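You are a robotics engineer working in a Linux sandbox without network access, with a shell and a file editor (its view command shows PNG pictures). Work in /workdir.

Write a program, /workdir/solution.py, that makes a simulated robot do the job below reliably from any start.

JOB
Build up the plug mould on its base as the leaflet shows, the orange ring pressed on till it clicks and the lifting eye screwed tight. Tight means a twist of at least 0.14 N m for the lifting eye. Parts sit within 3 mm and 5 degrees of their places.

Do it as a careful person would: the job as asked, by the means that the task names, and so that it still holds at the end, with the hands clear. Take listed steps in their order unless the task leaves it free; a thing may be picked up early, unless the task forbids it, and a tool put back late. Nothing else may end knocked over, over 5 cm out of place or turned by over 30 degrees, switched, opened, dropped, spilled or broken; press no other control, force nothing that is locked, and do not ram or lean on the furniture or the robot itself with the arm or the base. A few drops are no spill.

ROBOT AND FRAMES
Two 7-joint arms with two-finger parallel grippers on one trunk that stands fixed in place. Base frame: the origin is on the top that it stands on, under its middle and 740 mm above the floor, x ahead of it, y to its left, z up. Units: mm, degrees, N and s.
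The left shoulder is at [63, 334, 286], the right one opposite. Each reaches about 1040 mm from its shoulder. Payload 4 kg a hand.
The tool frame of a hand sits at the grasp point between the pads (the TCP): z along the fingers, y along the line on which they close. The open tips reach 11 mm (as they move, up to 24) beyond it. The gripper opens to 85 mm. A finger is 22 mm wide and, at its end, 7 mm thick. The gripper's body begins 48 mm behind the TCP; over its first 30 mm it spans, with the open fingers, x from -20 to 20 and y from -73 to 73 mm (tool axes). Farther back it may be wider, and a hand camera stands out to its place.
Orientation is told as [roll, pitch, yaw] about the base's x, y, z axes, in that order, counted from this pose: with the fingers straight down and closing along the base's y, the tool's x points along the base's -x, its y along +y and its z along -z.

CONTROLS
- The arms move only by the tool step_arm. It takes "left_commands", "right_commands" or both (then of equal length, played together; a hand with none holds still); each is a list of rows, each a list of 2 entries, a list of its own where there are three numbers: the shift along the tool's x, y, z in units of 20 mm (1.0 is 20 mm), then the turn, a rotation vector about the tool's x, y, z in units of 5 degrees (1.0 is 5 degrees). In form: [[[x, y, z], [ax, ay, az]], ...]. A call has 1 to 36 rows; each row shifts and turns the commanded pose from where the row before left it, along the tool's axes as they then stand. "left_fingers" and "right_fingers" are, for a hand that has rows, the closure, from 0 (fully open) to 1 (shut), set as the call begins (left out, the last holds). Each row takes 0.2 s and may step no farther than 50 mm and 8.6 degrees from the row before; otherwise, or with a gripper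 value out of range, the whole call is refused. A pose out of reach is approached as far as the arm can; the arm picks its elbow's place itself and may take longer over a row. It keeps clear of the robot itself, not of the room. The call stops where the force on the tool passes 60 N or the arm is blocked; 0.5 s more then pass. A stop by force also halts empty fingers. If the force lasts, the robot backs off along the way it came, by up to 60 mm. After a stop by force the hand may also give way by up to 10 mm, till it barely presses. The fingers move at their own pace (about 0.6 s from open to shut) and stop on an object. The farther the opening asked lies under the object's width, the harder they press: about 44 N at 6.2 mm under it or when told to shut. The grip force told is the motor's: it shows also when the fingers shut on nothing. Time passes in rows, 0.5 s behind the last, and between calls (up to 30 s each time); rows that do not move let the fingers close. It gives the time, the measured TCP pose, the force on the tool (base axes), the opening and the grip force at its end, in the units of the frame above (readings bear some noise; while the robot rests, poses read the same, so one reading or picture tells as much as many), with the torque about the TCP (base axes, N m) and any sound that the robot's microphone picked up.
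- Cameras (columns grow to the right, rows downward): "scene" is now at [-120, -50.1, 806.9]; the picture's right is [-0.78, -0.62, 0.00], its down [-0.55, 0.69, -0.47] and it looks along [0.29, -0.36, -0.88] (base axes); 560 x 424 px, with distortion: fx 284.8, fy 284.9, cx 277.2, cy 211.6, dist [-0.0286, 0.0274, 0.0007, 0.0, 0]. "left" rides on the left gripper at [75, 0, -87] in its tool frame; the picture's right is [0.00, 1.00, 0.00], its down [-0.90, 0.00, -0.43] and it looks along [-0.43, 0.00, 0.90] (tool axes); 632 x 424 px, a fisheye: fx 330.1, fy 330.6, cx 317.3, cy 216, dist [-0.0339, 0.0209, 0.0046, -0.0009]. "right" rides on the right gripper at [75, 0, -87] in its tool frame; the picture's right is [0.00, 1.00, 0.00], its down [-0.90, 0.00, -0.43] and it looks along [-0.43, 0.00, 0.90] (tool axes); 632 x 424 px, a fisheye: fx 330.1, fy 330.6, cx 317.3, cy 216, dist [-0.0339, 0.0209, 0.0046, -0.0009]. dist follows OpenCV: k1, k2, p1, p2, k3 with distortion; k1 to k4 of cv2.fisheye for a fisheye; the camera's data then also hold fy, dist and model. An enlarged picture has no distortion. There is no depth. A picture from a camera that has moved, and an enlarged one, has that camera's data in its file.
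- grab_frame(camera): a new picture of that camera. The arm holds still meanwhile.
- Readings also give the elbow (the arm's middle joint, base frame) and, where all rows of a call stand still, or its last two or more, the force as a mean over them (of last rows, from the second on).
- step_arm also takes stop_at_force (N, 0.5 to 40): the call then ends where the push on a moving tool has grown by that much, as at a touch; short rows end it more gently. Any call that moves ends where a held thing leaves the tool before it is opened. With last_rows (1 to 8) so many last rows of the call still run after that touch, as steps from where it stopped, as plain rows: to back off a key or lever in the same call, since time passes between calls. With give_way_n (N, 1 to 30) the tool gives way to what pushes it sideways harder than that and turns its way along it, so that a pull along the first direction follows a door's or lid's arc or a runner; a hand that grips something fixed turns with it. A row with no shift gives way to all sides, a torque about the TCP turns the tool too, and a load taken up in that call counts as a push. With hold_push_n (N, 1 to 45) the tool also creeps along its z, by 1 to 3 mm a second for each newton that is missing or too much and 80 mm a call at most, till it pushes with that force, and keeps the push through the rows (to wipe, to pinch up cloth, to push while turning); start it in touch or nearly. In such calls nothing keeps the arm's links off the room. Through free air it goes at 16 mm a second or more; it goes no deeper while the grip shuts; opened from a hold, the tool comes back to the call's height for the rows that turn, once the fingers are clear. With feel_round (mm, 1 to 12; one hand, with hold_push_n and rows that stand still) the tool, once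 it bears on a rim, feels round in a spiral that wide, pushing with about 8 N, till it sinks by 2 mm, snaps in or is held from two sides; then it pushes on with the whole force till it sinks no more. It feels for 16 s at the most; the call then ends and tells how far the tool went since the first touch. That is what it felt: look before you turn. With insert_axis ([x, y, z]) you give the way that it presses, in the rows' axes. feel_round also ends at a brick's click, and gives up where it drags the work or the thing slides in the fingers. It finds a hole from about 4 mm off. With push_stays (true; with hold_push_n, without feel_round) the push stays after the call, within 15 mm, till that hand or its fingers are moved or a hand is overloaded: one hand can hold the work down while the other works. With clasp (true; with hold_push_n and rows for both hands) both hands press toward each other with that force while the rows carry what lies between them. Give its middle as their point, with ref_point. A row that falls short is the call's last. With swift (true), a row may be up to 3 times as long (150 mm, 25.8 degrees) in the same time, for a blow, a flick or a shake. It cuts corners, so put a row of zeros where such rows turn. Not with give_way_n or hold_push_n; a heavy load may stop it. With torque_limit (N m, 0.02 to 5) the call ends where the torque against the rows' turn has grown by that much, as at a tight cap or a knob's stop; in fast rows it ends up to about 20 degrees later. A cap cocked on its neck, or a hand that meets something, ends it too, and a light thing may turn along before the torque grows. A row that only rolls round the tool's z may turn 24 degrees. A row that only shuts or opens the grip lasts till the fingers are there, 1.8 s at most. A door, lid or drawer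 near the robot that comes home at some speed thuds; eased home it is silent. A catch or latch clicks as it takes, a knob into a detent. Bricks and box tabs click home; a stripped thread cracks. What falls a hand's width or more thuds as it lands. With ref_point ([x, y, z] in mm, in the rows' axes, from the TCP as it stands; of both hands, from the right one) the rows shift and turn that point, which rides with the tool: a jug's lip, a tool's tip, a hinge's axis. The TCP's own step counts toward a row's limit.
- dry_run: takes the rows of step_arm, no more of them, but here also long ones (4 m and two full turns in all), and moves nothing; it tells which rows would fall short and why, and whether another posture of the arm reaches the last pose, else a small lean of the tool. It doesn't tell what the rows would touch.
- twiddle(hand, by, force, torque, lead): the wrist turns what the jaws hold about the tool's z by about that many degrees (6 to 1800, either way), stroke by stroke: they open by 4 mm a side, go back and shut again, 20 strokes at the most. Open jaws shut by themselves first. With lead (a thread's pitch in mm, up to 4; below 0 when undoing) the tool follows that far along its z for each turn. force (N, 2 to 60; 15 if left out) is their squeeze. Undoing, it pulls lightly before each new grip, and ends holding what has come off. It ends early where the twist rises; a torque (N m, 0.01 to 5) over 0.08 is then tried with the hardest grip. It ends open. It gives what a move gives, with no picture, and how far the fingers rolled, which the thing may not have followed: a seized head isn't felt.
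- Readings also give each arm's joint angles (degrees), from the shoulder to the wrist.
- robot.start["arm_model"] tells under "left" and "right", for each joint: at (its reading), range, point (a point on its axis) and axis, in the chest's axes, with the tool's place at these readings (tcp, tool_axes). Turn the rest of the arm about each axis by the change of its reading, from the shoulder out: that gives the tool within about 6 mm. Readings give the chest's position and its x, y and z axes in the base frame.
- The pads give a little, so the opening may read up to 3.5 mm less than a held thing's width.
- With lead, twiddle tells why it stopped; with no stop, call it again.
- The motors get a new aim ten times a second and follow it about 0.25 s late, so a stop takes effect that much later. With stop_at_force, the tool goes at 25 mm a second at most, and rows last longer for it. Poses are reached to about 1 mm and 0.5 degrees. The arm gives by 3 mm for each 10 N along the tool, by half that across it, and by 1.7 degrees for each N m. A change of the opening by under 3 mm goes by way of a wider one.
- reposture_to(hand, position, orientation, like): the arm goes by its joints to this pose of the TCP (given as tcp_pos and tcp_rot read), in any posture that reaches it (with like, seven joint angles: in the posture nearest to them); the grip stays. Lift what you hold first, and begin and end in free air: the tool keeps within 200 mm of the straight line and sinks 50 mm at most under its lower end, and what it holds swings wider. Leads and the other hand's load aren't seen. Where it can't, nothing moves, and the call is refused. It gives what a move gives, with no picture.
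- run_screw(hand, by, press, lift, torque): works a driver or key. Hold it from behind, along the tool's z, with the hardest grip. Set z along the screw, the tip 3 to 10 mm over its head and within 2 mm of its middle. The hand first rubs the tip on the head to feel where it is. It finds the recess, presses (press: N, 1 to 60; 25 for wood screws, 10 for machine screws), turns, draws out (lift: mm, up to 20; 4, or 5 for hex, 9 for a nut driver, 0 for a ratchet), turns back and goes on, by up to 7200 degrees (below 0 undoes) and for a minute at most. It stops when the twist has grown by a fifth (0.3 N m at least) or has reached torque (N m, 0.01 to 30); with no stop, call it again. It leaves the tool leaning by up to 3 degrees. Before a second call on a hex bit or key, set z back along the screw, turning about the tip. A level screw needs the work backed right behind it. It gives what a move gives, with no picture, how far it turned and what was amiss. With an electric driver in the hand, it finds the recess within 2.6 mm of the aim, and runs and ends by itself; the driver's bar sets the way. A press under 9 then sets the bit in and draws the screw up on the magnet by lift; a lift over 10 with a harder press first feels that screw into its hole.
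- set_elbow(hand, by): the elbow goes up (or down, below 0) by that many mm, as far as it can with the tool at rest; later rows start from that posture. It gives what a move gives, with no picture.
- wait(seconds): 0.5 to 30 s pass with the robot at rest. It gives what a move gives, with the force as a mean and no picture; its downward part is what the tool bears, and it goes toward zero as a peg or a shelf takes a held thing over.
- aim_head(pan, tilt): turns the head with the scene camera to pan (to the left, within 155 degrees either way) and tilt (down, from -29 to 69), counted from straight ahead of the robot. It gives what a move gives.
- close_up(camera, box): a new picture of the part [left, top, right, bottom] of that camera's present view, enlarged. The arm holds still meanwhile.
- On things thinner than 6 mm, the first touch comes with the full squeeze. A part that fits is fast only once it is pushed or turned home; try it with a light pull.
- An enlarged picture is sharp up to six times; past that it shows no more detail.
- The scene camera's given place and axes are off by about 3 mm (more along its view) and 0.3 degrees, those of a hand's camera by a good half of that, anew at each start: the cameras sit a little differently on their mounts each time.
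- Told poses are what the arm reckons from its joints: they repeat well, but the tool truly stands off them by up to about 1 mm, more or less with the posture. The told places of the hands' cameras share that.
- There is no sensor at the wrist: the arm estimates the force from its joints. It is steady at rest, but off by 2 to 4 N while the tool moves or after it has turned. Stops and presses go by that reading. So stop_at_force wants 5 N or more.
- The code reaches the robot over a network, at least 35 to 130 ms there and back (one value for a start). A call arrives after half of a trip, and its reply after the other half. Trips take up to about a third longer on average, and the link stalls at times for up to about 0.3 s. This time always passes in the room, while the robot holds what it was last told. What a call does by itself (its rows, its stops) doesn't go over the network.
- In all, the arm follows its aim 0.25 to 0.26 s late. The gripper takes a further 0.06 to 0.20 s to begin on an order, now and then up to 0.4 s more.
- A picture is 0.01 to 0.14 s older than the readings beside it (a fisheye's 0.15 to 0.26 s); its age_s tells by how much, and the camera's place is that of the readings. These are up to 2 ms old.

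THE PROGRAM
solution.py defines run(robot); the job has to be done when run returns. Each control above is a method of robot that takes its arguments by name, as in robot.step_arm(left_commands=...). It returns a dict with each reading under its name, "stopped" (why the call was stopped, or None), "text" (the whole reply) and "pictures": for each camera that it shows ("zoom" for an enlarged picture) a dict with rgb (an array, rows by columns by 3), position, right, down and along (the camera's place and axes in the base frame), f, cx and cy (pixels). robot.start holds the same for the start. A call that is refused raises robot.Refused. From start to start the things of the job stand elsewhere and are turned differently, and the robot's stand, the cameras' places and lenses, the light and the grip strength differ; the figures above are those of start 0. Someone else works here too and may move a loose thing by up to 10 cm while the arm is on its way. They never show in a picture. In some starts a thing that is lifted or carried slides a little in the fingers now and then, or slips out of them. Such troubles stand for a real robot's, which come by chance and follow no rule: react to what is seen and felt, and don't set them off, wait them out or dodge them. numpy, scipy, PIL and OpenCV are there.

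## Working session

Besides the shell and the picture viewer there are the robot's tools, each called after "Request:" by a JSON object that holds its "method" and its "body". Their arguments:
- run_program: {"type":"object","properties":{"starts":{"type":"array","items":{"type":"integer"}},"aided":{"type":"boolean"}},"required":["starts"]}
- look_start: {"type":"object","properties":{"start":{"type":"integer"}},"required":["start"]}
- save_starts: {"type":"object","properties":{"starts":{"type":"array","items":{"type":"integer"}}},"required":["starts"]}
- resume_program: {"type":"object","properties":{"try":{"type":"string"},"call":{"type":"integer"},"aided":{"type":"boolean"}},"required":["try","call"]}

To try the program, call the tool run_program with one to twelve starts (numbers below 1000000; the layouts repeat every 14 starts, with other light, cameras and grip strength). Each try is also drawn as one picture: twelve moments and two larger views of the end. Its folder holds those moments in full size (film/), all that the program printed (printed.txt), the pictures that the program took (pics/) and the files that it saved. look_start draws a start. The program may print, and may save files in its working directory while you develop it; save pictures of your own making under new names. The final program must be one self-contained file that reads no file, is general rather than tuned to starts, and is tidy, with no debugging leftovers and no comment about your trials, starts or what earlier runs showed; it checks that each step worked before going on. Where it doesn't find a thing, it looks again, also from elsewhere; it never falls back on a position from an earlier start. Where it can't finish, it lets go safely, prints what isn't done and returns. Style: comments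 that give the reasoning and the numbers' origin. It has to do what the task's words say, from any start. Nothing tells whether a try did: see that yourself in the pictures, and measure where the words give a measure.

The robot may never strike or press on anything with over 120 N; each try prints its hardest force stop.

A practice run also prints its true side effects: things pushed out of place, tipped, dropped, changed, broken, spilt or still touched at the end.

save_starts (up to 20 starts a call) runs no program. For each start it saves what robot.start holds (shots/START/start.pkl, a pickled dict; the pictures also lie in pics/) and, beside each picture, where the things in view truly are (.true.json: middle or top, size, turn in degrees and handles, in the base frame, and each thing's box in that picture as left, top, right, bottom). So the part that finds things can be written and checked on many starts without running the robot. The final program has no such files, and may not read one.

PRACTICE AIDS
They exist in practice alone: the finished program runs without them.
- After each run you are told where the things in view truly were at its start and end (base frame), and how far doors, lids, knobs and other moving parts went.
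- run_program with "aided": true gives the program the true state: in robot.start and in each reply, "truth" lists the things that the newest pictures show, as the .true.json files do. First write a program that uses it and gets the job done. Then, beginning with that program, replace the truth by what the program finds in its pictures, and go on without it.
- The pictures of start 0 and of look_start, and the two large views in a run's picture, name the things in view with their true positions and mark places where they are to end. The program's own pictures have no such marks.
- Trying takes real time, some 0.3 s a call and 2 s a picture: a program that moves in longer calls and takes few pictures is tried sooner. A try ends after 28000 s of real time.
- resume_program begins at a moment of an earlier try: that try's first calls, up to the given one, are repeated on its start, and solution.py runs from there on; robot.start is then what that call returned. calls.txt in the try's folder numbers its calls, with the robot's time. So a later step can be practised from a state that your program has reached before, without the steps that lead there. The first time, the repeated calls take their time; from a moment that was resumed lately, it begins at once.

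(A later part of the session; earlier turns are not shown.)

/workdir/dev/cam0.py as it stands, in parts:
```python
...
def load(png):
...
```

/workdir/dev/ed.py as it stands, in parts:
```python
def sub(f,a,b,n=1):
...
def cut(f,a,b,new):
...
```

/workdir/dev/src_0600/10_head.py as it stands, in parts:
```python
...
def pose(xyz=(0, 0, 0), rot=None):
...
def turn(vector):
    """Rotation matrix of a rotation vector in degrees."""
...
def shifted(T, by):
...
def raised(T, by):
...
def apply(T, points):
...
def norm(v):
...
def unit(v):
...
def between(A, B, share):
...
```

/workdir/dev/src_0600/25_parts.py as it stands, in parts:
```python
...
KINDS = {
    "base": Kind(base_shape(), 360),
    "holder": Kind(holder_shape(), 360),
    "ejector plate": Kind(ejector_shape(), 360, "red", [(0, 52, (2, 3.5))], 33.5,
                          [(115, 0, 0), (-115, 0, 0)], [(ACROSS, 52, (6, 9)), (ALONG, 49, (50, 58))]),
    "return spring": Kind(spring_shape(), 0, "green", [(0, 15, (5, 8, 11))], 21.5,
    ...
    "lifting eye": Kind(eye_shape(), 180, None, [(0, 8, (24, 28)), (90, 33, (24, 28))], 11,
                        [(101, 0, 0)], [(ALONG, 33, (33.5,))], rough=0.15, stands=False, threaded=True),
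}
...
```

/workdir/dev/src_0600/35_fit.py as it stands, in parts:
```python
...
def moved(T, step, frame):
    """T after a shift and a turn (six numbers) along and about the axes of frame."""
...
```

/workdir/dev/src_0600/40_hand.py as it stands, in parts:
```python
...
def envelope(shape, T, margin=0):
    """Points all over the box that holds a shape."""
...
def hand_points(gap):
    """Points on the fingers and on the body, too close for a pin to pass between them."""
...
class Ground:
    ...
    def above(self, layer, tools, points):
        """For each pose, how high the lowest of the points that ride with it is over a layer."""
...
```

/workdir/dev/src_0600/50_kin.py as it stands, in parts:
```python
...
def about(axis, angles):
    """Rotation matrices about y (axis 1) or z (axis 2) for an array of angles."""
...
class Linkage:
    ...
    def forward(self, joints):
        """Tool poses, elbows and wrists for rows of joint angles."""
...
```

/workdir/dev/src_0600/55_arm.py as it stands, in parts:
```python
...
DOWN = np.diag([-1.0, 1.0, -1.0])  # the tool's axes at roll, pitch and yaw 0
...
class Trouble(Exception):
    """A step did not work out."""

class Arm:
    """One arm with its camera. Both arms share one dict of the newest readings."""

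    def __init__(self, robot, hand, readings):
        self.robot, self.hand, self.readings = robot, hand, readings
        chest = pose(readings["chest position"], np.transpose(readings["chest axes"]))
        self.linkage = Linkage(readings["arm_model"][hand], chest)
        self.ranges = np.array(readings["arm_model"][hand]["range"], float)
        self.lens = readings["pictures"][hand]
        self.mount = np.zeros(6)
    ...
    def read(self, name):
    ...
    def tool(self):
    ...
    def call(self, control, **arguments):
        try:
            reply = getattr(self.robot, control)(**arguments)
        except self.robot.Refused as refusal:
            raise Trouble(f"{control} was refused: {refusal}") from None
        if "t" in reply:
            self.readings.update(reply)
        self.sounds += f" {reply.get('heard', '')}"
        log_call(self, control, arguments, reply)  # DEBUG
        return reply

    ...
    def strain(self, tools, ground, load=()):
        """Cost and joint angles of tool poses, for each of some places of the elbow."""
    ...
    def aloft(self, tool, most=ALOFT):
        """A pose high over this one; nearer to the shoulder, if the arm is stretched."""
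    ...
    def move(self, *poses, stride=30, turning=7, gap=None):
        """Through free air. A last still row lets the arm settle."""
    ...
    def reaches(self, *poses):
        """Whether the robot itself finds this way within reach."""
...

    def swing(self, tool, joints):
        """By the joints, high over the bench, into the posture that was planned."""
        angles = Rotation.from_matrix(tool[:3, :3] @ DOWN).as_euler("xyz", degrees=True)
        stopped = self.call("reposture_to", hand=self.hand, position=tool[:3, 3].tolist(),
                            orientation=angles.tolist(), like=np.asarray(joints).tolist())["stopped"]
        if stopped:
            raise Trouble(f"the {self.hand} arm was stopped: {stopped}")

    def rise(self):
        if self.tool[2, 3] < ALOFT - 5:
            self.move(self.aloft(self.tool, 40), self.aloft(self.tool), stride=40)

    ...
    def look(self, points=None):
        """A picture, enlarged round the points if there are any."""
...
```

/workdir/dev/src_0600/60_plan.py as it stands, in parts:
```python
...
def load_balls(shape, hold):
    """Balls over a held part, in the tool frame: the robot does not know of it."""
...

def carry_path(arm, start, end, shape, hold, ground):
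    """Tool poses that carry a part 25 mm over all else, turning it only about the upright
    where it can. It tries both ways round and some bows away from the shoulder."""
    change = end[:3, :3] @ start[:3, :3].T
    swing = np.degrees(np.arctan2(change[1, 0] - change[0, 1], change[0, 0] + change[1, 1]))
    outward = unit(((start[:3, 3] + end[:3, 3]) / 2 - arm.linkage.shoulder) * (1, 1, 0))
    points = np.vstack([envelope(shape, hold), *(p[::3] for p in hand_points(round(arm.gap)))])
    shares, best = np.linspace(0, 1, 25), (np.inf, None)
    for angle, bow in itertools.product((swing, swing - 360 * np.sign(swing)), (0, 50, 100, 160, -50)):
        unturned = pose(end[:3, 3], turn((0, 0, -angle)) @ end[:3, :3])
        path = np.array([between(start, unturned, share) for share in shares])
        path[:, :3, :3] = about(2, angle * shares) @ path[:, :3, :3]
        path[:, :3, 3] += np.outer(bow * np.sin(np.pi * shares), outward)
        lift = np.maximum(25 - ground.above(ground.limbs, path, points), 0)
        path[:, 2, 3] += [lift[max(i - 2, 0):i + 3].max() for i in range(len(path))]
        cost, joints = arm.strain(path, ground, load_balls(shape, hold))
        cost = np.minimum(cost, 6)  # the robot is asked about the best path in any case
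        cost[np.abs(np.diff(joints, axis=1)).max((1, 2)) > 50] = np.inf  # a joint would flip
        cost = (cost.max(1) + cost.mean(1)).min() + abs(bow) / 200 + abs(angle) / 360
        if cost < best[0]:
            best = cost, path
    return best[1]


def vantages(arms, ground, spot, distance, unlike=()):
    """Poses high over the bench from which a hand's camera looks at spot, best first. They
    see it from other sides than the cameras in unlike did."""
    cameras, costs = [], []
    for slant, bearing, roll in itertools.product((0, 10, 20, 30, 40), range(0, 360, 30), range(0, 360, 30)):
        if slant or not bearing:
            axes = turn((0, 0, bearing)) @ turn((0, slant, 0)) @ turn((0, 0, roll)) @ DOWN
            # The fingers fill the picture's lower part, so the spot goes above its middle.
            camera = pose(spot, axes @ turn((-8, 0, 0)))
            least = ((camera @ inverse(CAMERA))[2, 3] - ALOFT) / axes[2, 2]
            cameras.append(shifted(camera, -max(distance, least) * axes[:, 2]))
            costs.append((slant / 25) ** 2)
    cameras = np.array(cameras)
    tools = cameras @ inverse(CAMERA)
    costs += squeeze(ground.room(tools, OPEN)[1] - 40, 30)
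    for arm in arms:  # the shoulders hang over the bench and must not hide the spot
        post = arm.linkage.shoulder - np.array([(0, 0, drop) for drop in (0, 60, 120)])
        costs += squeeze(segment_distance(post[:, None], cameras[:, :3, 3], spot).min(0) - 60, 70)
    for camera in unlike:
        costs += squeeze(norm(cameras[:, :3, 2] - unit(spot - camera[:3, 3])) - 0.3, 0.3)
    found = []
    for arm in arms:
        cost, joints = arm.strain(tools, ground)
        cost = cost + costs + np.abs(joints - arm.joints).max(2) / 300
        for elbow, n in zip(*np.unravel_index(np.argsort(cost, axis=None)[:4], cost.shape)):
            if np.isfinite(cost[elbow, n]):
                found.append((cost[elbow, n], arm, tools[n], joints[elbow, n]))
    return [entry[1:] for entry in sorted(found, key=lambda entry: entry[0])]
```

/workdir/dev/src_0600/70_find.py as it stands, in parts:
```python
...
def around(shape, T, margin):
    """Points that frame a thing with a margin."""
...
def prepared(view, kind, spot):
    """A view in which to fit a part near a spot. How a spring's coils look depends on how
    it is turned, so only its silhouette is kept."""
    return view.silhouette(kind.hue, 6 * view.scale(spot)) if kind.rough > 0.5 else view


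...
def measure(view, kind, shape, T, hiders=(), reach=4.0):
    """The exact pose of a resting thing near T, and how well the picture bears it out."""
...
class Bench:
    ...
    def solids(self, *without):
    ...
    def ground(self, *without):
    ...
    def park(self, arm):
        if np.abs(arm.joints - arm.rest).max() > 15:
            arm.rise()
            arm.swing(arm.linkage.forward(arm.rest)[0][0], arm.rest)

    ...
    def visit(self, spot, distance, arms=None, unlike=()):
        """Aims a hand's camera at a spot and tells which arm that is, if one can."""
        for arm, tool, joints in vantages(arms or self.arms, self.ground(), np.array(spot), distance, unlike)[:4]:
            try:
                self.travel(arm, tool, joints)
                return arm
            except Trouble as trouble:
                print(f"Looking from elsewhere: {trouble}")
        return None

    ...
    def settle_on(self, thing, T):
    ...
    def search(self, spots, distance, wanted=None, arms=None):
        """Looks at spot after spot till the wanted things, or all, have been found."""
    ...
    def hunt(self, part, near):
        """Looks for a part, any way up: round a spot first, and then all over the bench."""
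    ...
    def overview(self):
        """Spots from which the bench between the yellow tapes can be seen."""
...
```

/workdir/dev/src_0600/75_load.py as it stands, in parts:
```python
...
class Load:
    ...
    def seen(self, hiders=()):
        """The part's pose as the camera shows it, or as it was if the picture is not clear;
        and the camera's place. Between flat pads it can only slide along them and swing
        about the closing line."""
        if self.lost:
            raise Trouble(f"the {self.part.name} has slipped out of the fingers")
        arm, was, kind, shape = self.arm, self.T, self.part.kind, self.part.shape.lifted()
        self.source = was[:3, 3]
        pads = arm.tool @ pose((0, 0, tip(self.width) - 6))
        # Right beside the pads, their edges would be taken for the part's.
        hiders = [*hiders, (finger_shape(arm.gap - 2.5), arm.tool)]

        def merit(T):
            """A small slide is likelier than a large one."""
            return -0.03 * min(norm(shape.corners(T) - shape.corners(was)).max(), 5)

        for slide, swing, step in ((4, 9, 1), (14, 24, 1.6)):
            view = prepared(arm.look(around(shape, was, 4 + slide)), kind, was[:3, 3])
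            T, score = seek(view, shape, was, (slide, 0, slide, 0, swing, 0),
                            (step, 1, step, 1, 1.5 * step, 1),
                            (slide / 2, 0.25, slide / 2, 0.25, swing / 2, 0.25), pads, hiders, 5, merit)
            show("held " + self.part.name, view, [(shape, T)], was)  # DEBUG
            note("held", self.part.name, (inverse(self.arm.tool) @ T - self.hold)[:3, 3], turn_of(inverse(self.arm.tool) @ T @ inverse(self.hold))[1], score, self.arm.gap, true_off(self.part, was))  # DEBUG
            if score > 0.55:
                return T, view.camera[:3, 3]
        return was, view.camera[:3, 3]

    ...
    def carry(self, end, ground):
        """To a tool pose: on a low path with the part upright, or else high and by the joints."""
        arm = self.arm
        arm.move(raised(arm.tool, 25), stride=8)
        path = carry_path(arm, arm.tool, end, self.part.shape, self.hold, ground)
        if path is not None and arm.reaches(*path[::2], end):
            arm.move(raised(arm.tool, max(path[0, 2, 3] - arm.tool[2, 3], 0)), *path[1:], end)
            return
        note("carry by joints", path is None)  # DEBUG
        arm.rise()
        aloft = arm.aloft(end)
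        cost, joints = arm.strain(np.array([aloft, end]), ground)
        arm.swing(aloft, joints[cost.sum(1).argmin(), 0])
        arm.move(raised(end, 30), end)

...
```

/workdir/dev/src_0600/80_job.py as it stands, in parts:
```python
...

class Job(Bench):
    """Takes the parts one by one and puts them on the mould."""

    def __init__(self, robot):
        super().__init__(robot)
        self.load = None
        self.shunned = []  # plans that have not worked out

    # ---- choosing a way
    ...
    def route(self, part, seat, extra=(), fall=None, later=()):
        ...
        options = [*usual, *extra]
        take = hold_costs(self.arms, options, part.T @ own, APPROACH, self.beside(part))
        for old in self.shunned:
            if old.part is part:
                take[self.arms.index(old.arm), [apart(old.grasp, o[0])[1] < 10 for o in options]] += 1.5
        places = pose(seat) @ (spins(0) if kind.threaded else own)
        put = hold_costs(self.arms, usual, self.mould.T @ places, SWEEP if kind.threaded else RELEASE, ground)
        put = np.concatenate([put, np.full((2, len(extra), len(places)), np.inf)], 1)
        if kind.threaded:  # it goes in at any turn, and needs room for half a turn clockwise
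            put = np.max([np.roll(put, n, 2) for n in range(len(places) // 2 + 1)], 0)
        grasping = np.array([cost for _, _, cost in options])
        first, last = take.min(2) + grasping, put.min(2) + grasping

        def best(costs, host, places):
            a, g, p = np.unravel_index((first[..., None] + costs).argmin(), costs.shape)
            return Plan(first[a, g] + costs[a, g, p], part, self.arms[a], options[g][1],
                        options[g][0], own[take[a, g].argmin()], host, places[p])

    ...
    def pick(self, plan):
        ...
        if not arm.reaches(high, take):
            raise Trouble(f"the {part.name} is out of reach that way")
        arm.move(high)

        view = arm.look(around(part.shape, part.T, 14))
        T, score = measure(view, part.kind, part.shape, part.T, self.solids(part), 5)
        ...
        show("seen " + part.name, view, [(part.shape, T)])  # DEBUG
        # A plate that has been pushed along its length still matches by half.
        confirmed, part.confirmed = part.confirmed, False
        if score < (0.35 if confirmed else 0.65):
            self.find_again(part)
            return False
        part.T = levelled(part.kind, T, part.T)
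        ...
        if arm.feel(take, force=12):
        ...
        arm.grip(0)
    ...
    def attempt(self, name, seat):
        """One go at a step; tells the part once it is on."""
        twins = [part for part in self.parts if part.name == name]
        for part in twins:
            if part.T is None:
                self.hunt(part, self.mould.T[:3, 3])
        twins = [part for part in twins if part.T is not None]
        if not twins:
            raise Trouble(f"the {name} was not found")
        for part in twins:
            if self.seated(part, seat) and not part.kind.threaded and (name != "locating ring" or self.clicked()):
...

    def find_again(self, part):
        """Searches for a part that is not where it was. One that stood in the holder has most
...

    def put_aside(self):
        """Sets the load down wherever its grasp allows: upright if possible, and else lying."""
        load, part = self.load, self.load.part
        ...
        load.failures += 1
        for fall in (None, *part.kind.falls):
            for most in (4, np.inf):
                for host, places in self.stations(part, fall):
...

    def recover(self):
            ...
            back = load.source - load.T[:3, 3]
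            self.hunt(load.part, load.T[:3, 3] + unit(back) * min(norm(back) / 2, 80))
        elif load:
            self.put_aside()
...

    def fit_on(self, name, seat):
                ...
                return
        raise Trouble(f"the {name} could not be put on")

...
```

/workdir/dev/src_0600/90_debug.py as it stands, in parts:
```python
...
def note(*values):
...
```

```bash
cd /workdir
cat > dev/t_heldstat.py <<'E'
"""per kind: how the held fits compare with the truth (only the large ones are listed)"""
exec(open('/workdir/dev/lib.py').read())
import collections
def views(run):
    with open(run+'/views.pkl','rb') as f:
        while True:
            try: yield pickle.load(f)
            except EOFError: return
S=collections.defaultdict(list)
for run in sorted(glob.glob('/workdir/runs/%s_start*'%sys.argv[1])):
    sc={int(l.split()[0][1:]):float(l.split(' TRUE')[0].split()[-2]) for l in open(run+'/log.txt') if ' held ' in l and 'TRUE' in l}
    for n,name,st,Ts in views(run):
        if not name.startswith('held') or n not in sc: continue
        nm=name[5:]; k=KINDS[nm]; T,was=Ts; th=st['truth']; th=th.get('things',[]) if isinstance(th,dict) else th
        tr=min((np.array(t['centre']) for t in th if t['name']==nm),key=lambda c:norm(c-apply(was,k.middle)))
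        a,b=tr-apply(was,k.middle),apply(T,k.middle)-apply(was,k.middle)
        S[nm].append((norm(a[:2]),norm((a-b)[:2]),sc[n]))
        if norm(b)>3.5 or norm(a)>3.5: print(run[-2:],n,nm[-7:],'%.2f'%sc[n],'true',a.round(0),'fit',b.round(0),'lean %.0f'%np.degrees(np.arcsin(st['hiders'][0][1][2,0])))
for nm,v in S.items(): v=np.array(v); print(nm,len(v),'xy err prior %.1f fit %.1f'%tuple(np.sqrt((v[:,:2]**2).mean(0))),'min score %.2f'%v[:,2].min())
E
ulimit -v 1800000; timeout 300 python3 dev/t_heldstat.py 028 | head -48
```

```text
15 78  spring 0.87 true [-1.  1. -2.] fit [-3.  3. -3.] lean -30
15 83  spring 0.36 true [-0.  1. -1.] fit [-2.  2. -2.] lean -30
16 64  spring 0.97 true [ 0. -0. -1.] fit [-0. -0.  4.] lean 30
16 68  spring 0.97 true [ 0. -0. -1.] fit [-0. -0.  4.] lean 30
16 84  spring 0.68 true [ 0.  0. -2.] fit [ 2. -2.  3.] lean 0
16 149 e plate 0.76 true [-0. -0. -5.] fit [-0.  0. -5.] lean 23
16 321 ing eye 0.93 true [0. 1. 1.] fit [-3. -5. -4.] lean 0
17 146 e plate 0.72 true [ 0. -2.  3.] fit [ 0. -2.  3.] lean -16
17 164  insert 0.83 true [ 0. -0. -5.] fit [ 0. -1. -4.] lean 8
20 62  spring 0.42 true [-1.  1. -1.] fit [ 0. -7.  7.] lean -8
20 81  spring 0.78 true [ 1. -0. -1.] fit [ 4. -1. 11.] lean 23
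21 100  spring 0.70 true [ 0.  3. -3.] fit [-0.  1. -2.] lean -16
22 53  spring 0.72 true [-1. -0. -1.] fit [-1. -1.  4.] lean 23
22 78  spring 0.67 true [-1. -0. -1.] fit [-3.  0. -4.] lean -16
24 571 ing eye 0.67 true [ 0. -0.  1.] fit [ 4.  2. 15.] lean 44
24 581 ing eye 0.72 true [ -4.  -1. -13.] fit [ 2. -0.  2.] lean 46
24 591 ing eye 0.71 true [ -6.   0. -15.] fit [ 0. -0.  0.] lean 45
24 601 ing eye 0.77 true [ -3.  -5. -15.] fit [-1. -1. -1.] lean 45
24 611 ing eye 0.71 true [ -5.   0. -14.] fit [ 1. -0.  1.] lean 46
24 621 ing eye 0.74 true [ -6.   0. -15.] fit [-1.  0.  0.] lean 45
25 351 ing eye 0.86 true [-0. -0.  1.] fit [ 0.  1. -4.] lean 30
ejector plate 24 xy err prior 0.6 fit 0.6 min score 0.71
return spring 59 xy err prior 1.0 fit 1.7 min score 0.36
spacer block 48 xy err prior 0.7 fit 0.7 min score 0.67
core plate 25 xy err prior 0.9 fit 0.8 min score 0.70
core insert 50 xy err prior 0.6 fit 0.6 min score 0.65
guide pillar 50 xy err prior 0.7 fit 0.8 min score 0.38
cavity plate 25 xy err prior 0.9 fit 0.8 min score 0.84
sprue bush 24 xy err prior 0.6 fit 0.7 min score 0.82
locating ring 24 xy err prior 0.6 fit 0.6 min score 0.85
lifting eye 31 xy err prior 2.3 fit 2.8 min score 0.53
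```

```bash
cd /workdir && python3 - <<'E'
import cv2,glob,numpy as np
T=[]
for s,n in ((16,321),(24,570),(24,571),(25,351),(20,61),(20,81),(16,64),(15,78)):
    f=glob.glob('runs/028_start%d/v%04d_*.jpg'%(s,n)); T.append(cv2.resize(cv2.imread(f[0]),(300,300)) if f else np.zeros((300,300,3),np.uint8))
cv2.imwrite('pics/a.png',np.vstack([np.hstack(T[:4]),np.hstack(T[4:])]))
E
grep -E "^#3(1[6-9]|2[0-9]) " runs/028_start16/log.txt | cut -c1-170
```

```text
#317 held lifting eye [-0.37 0.01 0.32] 0.32 0.90 8.00 TRUE [-0.38 0.51 1.50] tilt 0 (0)
#318 base [1.18 0.23 0.78] [0.18 -0.59 -0.09] 0.84
#320 down False [0.18 0.19 -1.27] [0.03 -0.07 0.06] [-1.60 3.30 5.80]
#321 held lifting eye [-9.38 0.05 3.57] -9.18 0.93 8.00 TRUE [0.50 0.68 1.03] tilt 0 (1)
#321 home -1.27 7.50 2.11
#324 eye False False 180.00 twist 0.03 lag 0.17 [0.44 -0.02 5.83] 0.91 TRUE [0.71 -1.12 7.27] tilt 0 (1)
```

View /workdir/pics/a.png

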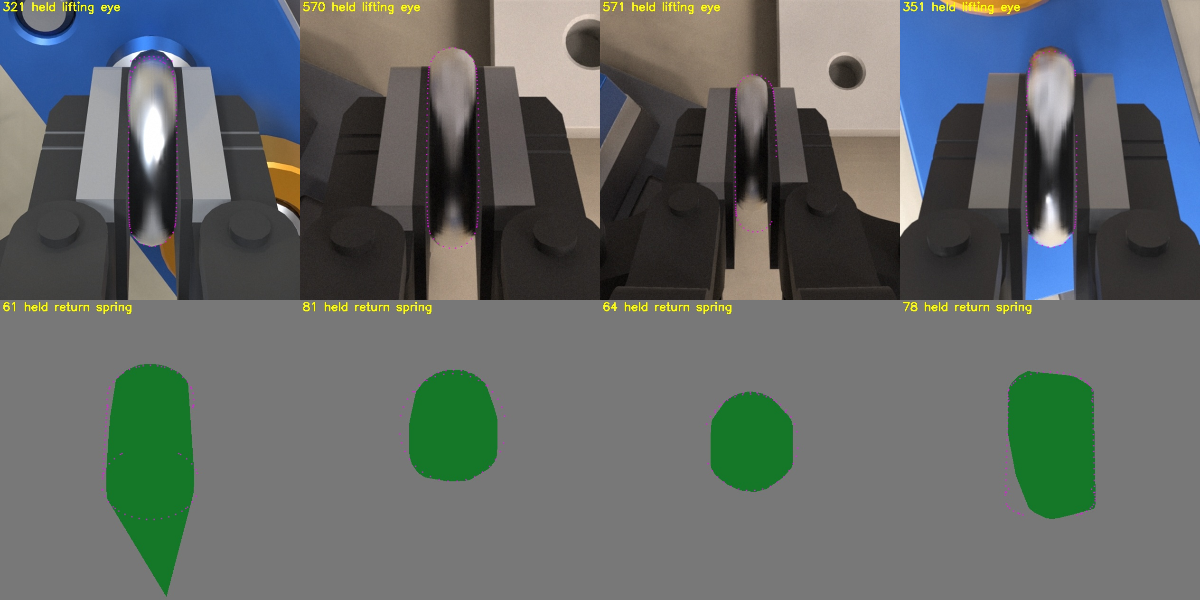

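```bash
cd /workdir && cat > /tmp/e4.py <<'E'
exec(open('/workdir/dev/ed.py').read())
sub('25_parts.py',"rough=0.15, stands=False","rough=0.7, stands=False")
f='70_find.py'
sub(f,"if kind.rough > 0.5 else view","if kind.rough >= 1 else view")
f='75_load.py'
sub(f,'''        for slide, swing, step in ((4, 9, 1), (14, 24, 1.6)):
''','''        # The wider the search, the better a chance match can be.
        for slide, swing, step, clear in ((4, 9, 1, 0.55), (14, 24, 1.6, 0.72)):
            swing = 0.5 if kind.threaded else swing  # the eye's ring looks the same at any swing
''')
sub(f,"            if score > 0.55:\n","            if score > clear:\n")
cut(f,"        path = carry_path(","        arm.rise()",'''        for path in carry_paths(arm, arm.tool, end, self.part.shape, self.hold, ground)[:10]:
            if arm.reaches(*path[::2], end):
                arm.move(raised(arm.tool, max(path[0, 2, 3] - arm.tool[2, 3], 0)), *path[1:], end)
                return
        note("carry by joints")  # DEBUG
''')
f='60_plan.py'
cut(f,"def carry_path(","def vantages(",'''def carry_paths(arm, start, end, shape, hold, ground):
    """Ways to carry a part 25 mm over all else, turning it only about the upright where it
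    can; best first. They turn it either way round, early or late, and bow more or less
    away from the shoulder."""
    change = end[:3, :3] @ start[:3, :3].T
    swing = np.degrees(np.arctan2(change[1, 0] - change[0, 1], change[0, 0] + change[1, 1]))
    outward = unit(((start[:3, 3] + end[:3, 3]) / 2 - arm.linkage.shoulder) * (1, 1, 0))
    points = np.vstack([envelope(shape, hold), *(p[::3] for p in hand_points(round(arm.gap)))])
    shares, found = np.linspace(0, 1, 25), []
    for angle, bow, (early, late) in itertools.product(
            (swing, swing - 360 * np.sign(swing)), (0, 50, 100, 160, -50), ((0, 1), (0, 0.6), (0.4, 1))):
        unturned = pose(end[:3, 3], turn((0, 0, -angle)) @ end[:3, :3])
        path = np.array([between(start, unturned, share) for share in shares])
        path[:, :3, :3] = about(2, np.interp(shares, (early, late), (0, angle))) @ path[:, :3, :3]
        path[:, :3, 3] += np.outer(bow * np.sin(np.pi * shares), outward)
        lift = np.maximum(25 - ground.above(ground.limbs, path, points), 0)
        path[:, 2, 3] += [lift[max(i - 2, 0):i + 3].max() for i in range(len(path))]
        cost, joints = arm.strain(path, ground, load_balls(shape, hold))
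        cost = np.minimum(cost, 6)  # the robot is asked about a path in any case
        cost[np.abs(np.diff(joints, axis=1)).max((1, 2)) > 50] = np.inf  # a joint would flip
        cost = (cost.max(1) + cost.mean(1)).min() + abs(bow) / 200 + abs(angle) / 360 + (early - late) / 2
        if np.isfinite(cost):
            found.append((cost, path))
    return [path for _, path in sorted(found, key=lambda f: f[0])]


''')
f='55_arm.py'
sub(f,'''class Arm:
''','''class Refusal(Trouble):
    """The robot would not make a move; nothing has moved."""


class Arm:
''')
sub(f,'raise Trouble(f"{control} was refused','raise Refusal(f"{control} was refused')
cut(f,"    def swing(self","    def rise(",'''    def reposture(self, tool, joints):
        angles = Rotation.from_matrix(tool[:3, :3] @ DOWN).as_euler("xyz", degrees=True)
        stopped = self.call("reposture_to", hand=self.hand, position=tool[:3, 3].tolist(),
                            orientation=angles.tolist(), like=np.asarray(joints).tolist())["stopped"]
        if stopped:
            raise Trouble(f"the {self.hand} arm was stopped: {stopped}")

    def swing(self, tool, joints):
        """By the joints, high over the bench, into the posture that was planned. Where the
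        robot finds no direct way, the hand goes round farther from the trunk."""
        try:
            self.reposture(tool, joints)
        except Refusal:
            note("swing round")  # DEBUG
            half = (self.joints + joints) / 2
            self.reposture(self.aloft(shifted(self.linkage.forward(half)[0][0], (120, 0, 40))), half)
            self.reposture(tool, joints)

''')
f='80_job.py'
sub(f,'''            put = np.max([np.roll(put, n, 2) for n in range(len(places) // 2 + 1)], 0)''','''            put = 2 * np.max([np.roll(put, n, 2) for n in range(len(places) // 2 + 1)], 0)''')
sub(f,"it goes in at any turn, and needs room for half a turn clockwise","it goes in at any turn, and needs ample room for half a turn clockwise")
sub(f,"        if score < (0.35 if confirmed else 0.65):\n            self.find_again(part)\n","        if score < (0.35 if confirmed else 0.65 if part.kind.size.max() > 55 else 0.5):\n            self.find_again(part, confirmed)\n")
sub(f,"        # A plate that has been pushed along its length still matches by half.","        # A plate or block that has been pushed along its length still matches by half.")
cut(f,"    def find_again(","    def put_aside(",'''    def find_again(self, part, confirmed=True):
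        """Searches for a part that is not where it was. One that stood in the holder has most
        likely been moved with it, unless the holder's place has just been confirmed."""
        holder = self.holder
        if part in self.racked and not confirmed:
            before, holder.T = holder.T, None
            self.search([before[:3, 3], *self.overview()], 340, [holder])
            if holder.T is None:
                self.settle_on(holder, before)
            part.confirmed = True
        else:
            self.hunt(part, part.T[:3, 3])

''')
sub(f,'''        for fall in (None, *part.kind.falls):
            for most in (4, np.inf):''','''        for fall in (None, *part.kind.falls, (0, 0, 0)):
            for most in (4, np.inf):''')
sub(f,'''"""Sets the load down wherever its grasp allows: upright if possible, and else lying."""''','''"""Sets the load down wherever its grasp allows: standing safely if possible, else
        lying, and else standing loose."""''')
sub(f,'''            self.hunt(load.part, load.T[:3, 3] + unit(back) * min(norm(back) / 2, 80))
''','''            if norm(load.T[:2, 3] - load.part.T[:2, 3]) > 60 or not self.fell_back(load.part):
                self.hunt(load.part, load.T[:3, 3] + unit(back) * min(norm(back) / 2, 80))
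''')
sub(f,'''    def put_aside(self):''','''    def fell_back(self, part):
        """Whether a part that was lost has dropped back to where it was taken from."""
        arm = self.visit(apply(part.T, part.kind.middle), 230)
        return arm and measure(arm.look(around(part.shape, part.T, 14)), part.kind, part.shape,
                               part.T, self.solids(part))[1] > 0.6

    def put_aside(self):''')
sub(f,'''        twins = [part for part in self.parts if part.name == name]
        for part in twins:
            if part.T is None:
                self.hunt(part, self.mould.T[:3, 3])
        twins = [part for part in twins if part.T is not None]
        if not twins:
            raise Trouble(f"the {name} was not found")
''','''        twins = [part for part in self.parts if part.name == name]
        for part in twins:
            if part.T is None:
                self.hunt(part, self.mould.T[:3, 3])
        twins = [part for part in twins if part.T is not None]
        if not twins:
            raise Impasse(f"the {name} was not found")
''')
sub(f,'''class Job(Bench):''','''class Impasse(Exception):
    """The job cannot go on."""


class Job(Bench):''')
sub(f,'''        raise Trouble(f"the {name} could not be put on")''','''        raise Impasse(f"the {name} could not be put on")''')
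sub(f,'''    except Trouble as trouble:
        print(f"Stopped, as''','''    except (Trouble, Impasse) as trouble:
        print(f"Stopped, as''')
E
python3 /tmp/e4.py && python3 build.py && cp -r src dev/src_0800 && ulimit -v 1800000 && (timeout 550 python3 dev/t_plan.py 0 2 7 10 > /tmp/o1.txt 2>&1 & timeout 550 python3 dev/t_plan.py 6 8 12 13 > /tmp/o2.txt 2>&1; wait); cat /tmp/o1.txt /tmp/o2.txt | sed 's/ ejec.*ring:[^ ]*//'; sed -n '/CHECKPOINT 6/,/CHECKPOINT 8/p' runs/028_start18/log.txt | grep -E "PLAN|TROUBLE|crossed|lead|seen|grip|home|placed" | cut -c1-190 | head -30
```

```text
2419 lines
0 eye:l+0/2.8w8 9s
2 eye:l+0/3.1w8 9s
7 eye:l+0/3.2w8 9s
10 eye:l+44/4.9w8>><173.4 -63.8 7.0 yaw -6.0 tilt 0.0> eye:l+0/0.1w8 10s
6 eye:r-16/1.3w8 8s
8 eye:l+0/0.8w8 10s
12 eye:l+0/3.0w8 10s
13 eye:l-8/1.7w8 10s
#185 PLAN core insert to base <-22.0 0.0 58.0 yaw -15.0 tilt 0.0> left cost 0.27 width 16 tilt 16 z 38.8 yaw 105>75
#190 seen core insert <322.1 -306.2 0.2 yaw -0.0 tilt 0.1> moved [-0.84 -1.44 0.16] 0.93 TRUE [0.95 1.23 -0.16] tilt 0 (0)
#193 grip 14.80 [-0.80 1.20 0.20] [0.70 0.32]
#196 TROUBLE the part has slipped out of the fingers
#201 lead core insert <365.5 -255.9 12.8 yaw 55.6 tilt 107.9> 0.70 [0.77 0.41 0.39 0.32 0.27 0.24]
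#204 crossed core insert <365.4 -255.5 13.5 yaw 52.2 tilt 107.9> 0.74 TRUE [0.03 0.43 -0.07] tilt 108 (108)
#204 PLAN core insert to bench <301.4 -296.6 14.1 yaw -179.8 tilt 108.0> left cost 3.40 width 24 tilt -72 z -2.5 yaw -122>0
#209 seen core insert <365.5 -255.2 13.0 yaw 58.5 tilt 107.9> moved [0.07 0.28 -1.13] 0.64 TRUE [-0.05 0.16 0.38] tilt 108 (108)
#212 grip 22.80 [-0.80 -0.90 0.20] [0.68 0.17]
#223 PLAN core insert to bench <356.7 -251.4 0.0 yaw -59.8 tilt 0.0> right cost 8.66 width 24 tilt 63 z 16.0 yaw -180>-60
#228 seen core insert <302.7 -296.3 14.1 yaw 179.9 tilt 107.9> moved [1.27 0.31 -0.08] 0.85 TRUE [-0.15 0.34 -0.68] tilt 108 (108)
#231 grip 23.20 [-0.50 -2.10 0.20] [0.76 0.30]
#242 PLAN core insert to base <-22.0 0.0 58.0 yaw -15.0 tilt 0.0> left cost 0.27 width 16 tilt 16 z 38.8 yaw 45>75
#247 seen core insert <357.1 -252.7 0.5 yaw -59.8 tilt 0.0> moved [0.38 -1.22 0.55] 0.91 TRUE [-0.08 0.64 -0.55] tilt 0 (0)
#250 grip 14.80 [-0.50 0.00 -1.20] [0.73 0.38]
#258 home -0.17 0 0.10
#262 placed core insert [-0.04 -0.11 1.52] 0.86 TRUE [-0.35 -0.06 0.00] tilt 0 (0)
#263 PLAN core insert to base <22.0 0.0 58.0 yaw -45.0 tilt 0.0> left cost 0.20 width 16 tilt 16 z 38.8 yaw 0>45
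#267 seen core insert <239.6 -195.4 0.3 yaw 0.0 tilt 0.1> moved [-0.52 0.86 0.27] 0.84 TRUE [-0.65 0.43 -0.27] tilt 0 (0)
#270 grip 15.60 [1.50 0.20 -1.60] [0.30 0.33]
#278 home 0.47 0 0.13
#282 placed core insert [-0.18 -0.50 0.65] 0.81 TRUE [-0.18 -0.06 0.00] tilt 0 (0)
```

```bash
cd /workdir && ls && wc -l src/*.py && ls runs | tail -8
```

```text
build.py
dev
pics
runs
sheet.py
shots
solution.py
src
start0
tab.py
    96 src/10_head.py
   182 src/20_shape.py
   196 src/25_parts.py
   164 src/30_view.py
   156 src/35_fit.py
   106 src/40_hand.py
    72 src/50_kin.py
   215 src/55_arm.py
   159 src/60_plan.py
   365 src/70_find.py
   151 src/75_load.py
   438 src/80_job.py
   110 src/90_debug.py
  2410 total
028_start18
028_start19
028_start20
028_start21
028_start22
028_start23
028_start24
028_start25
```

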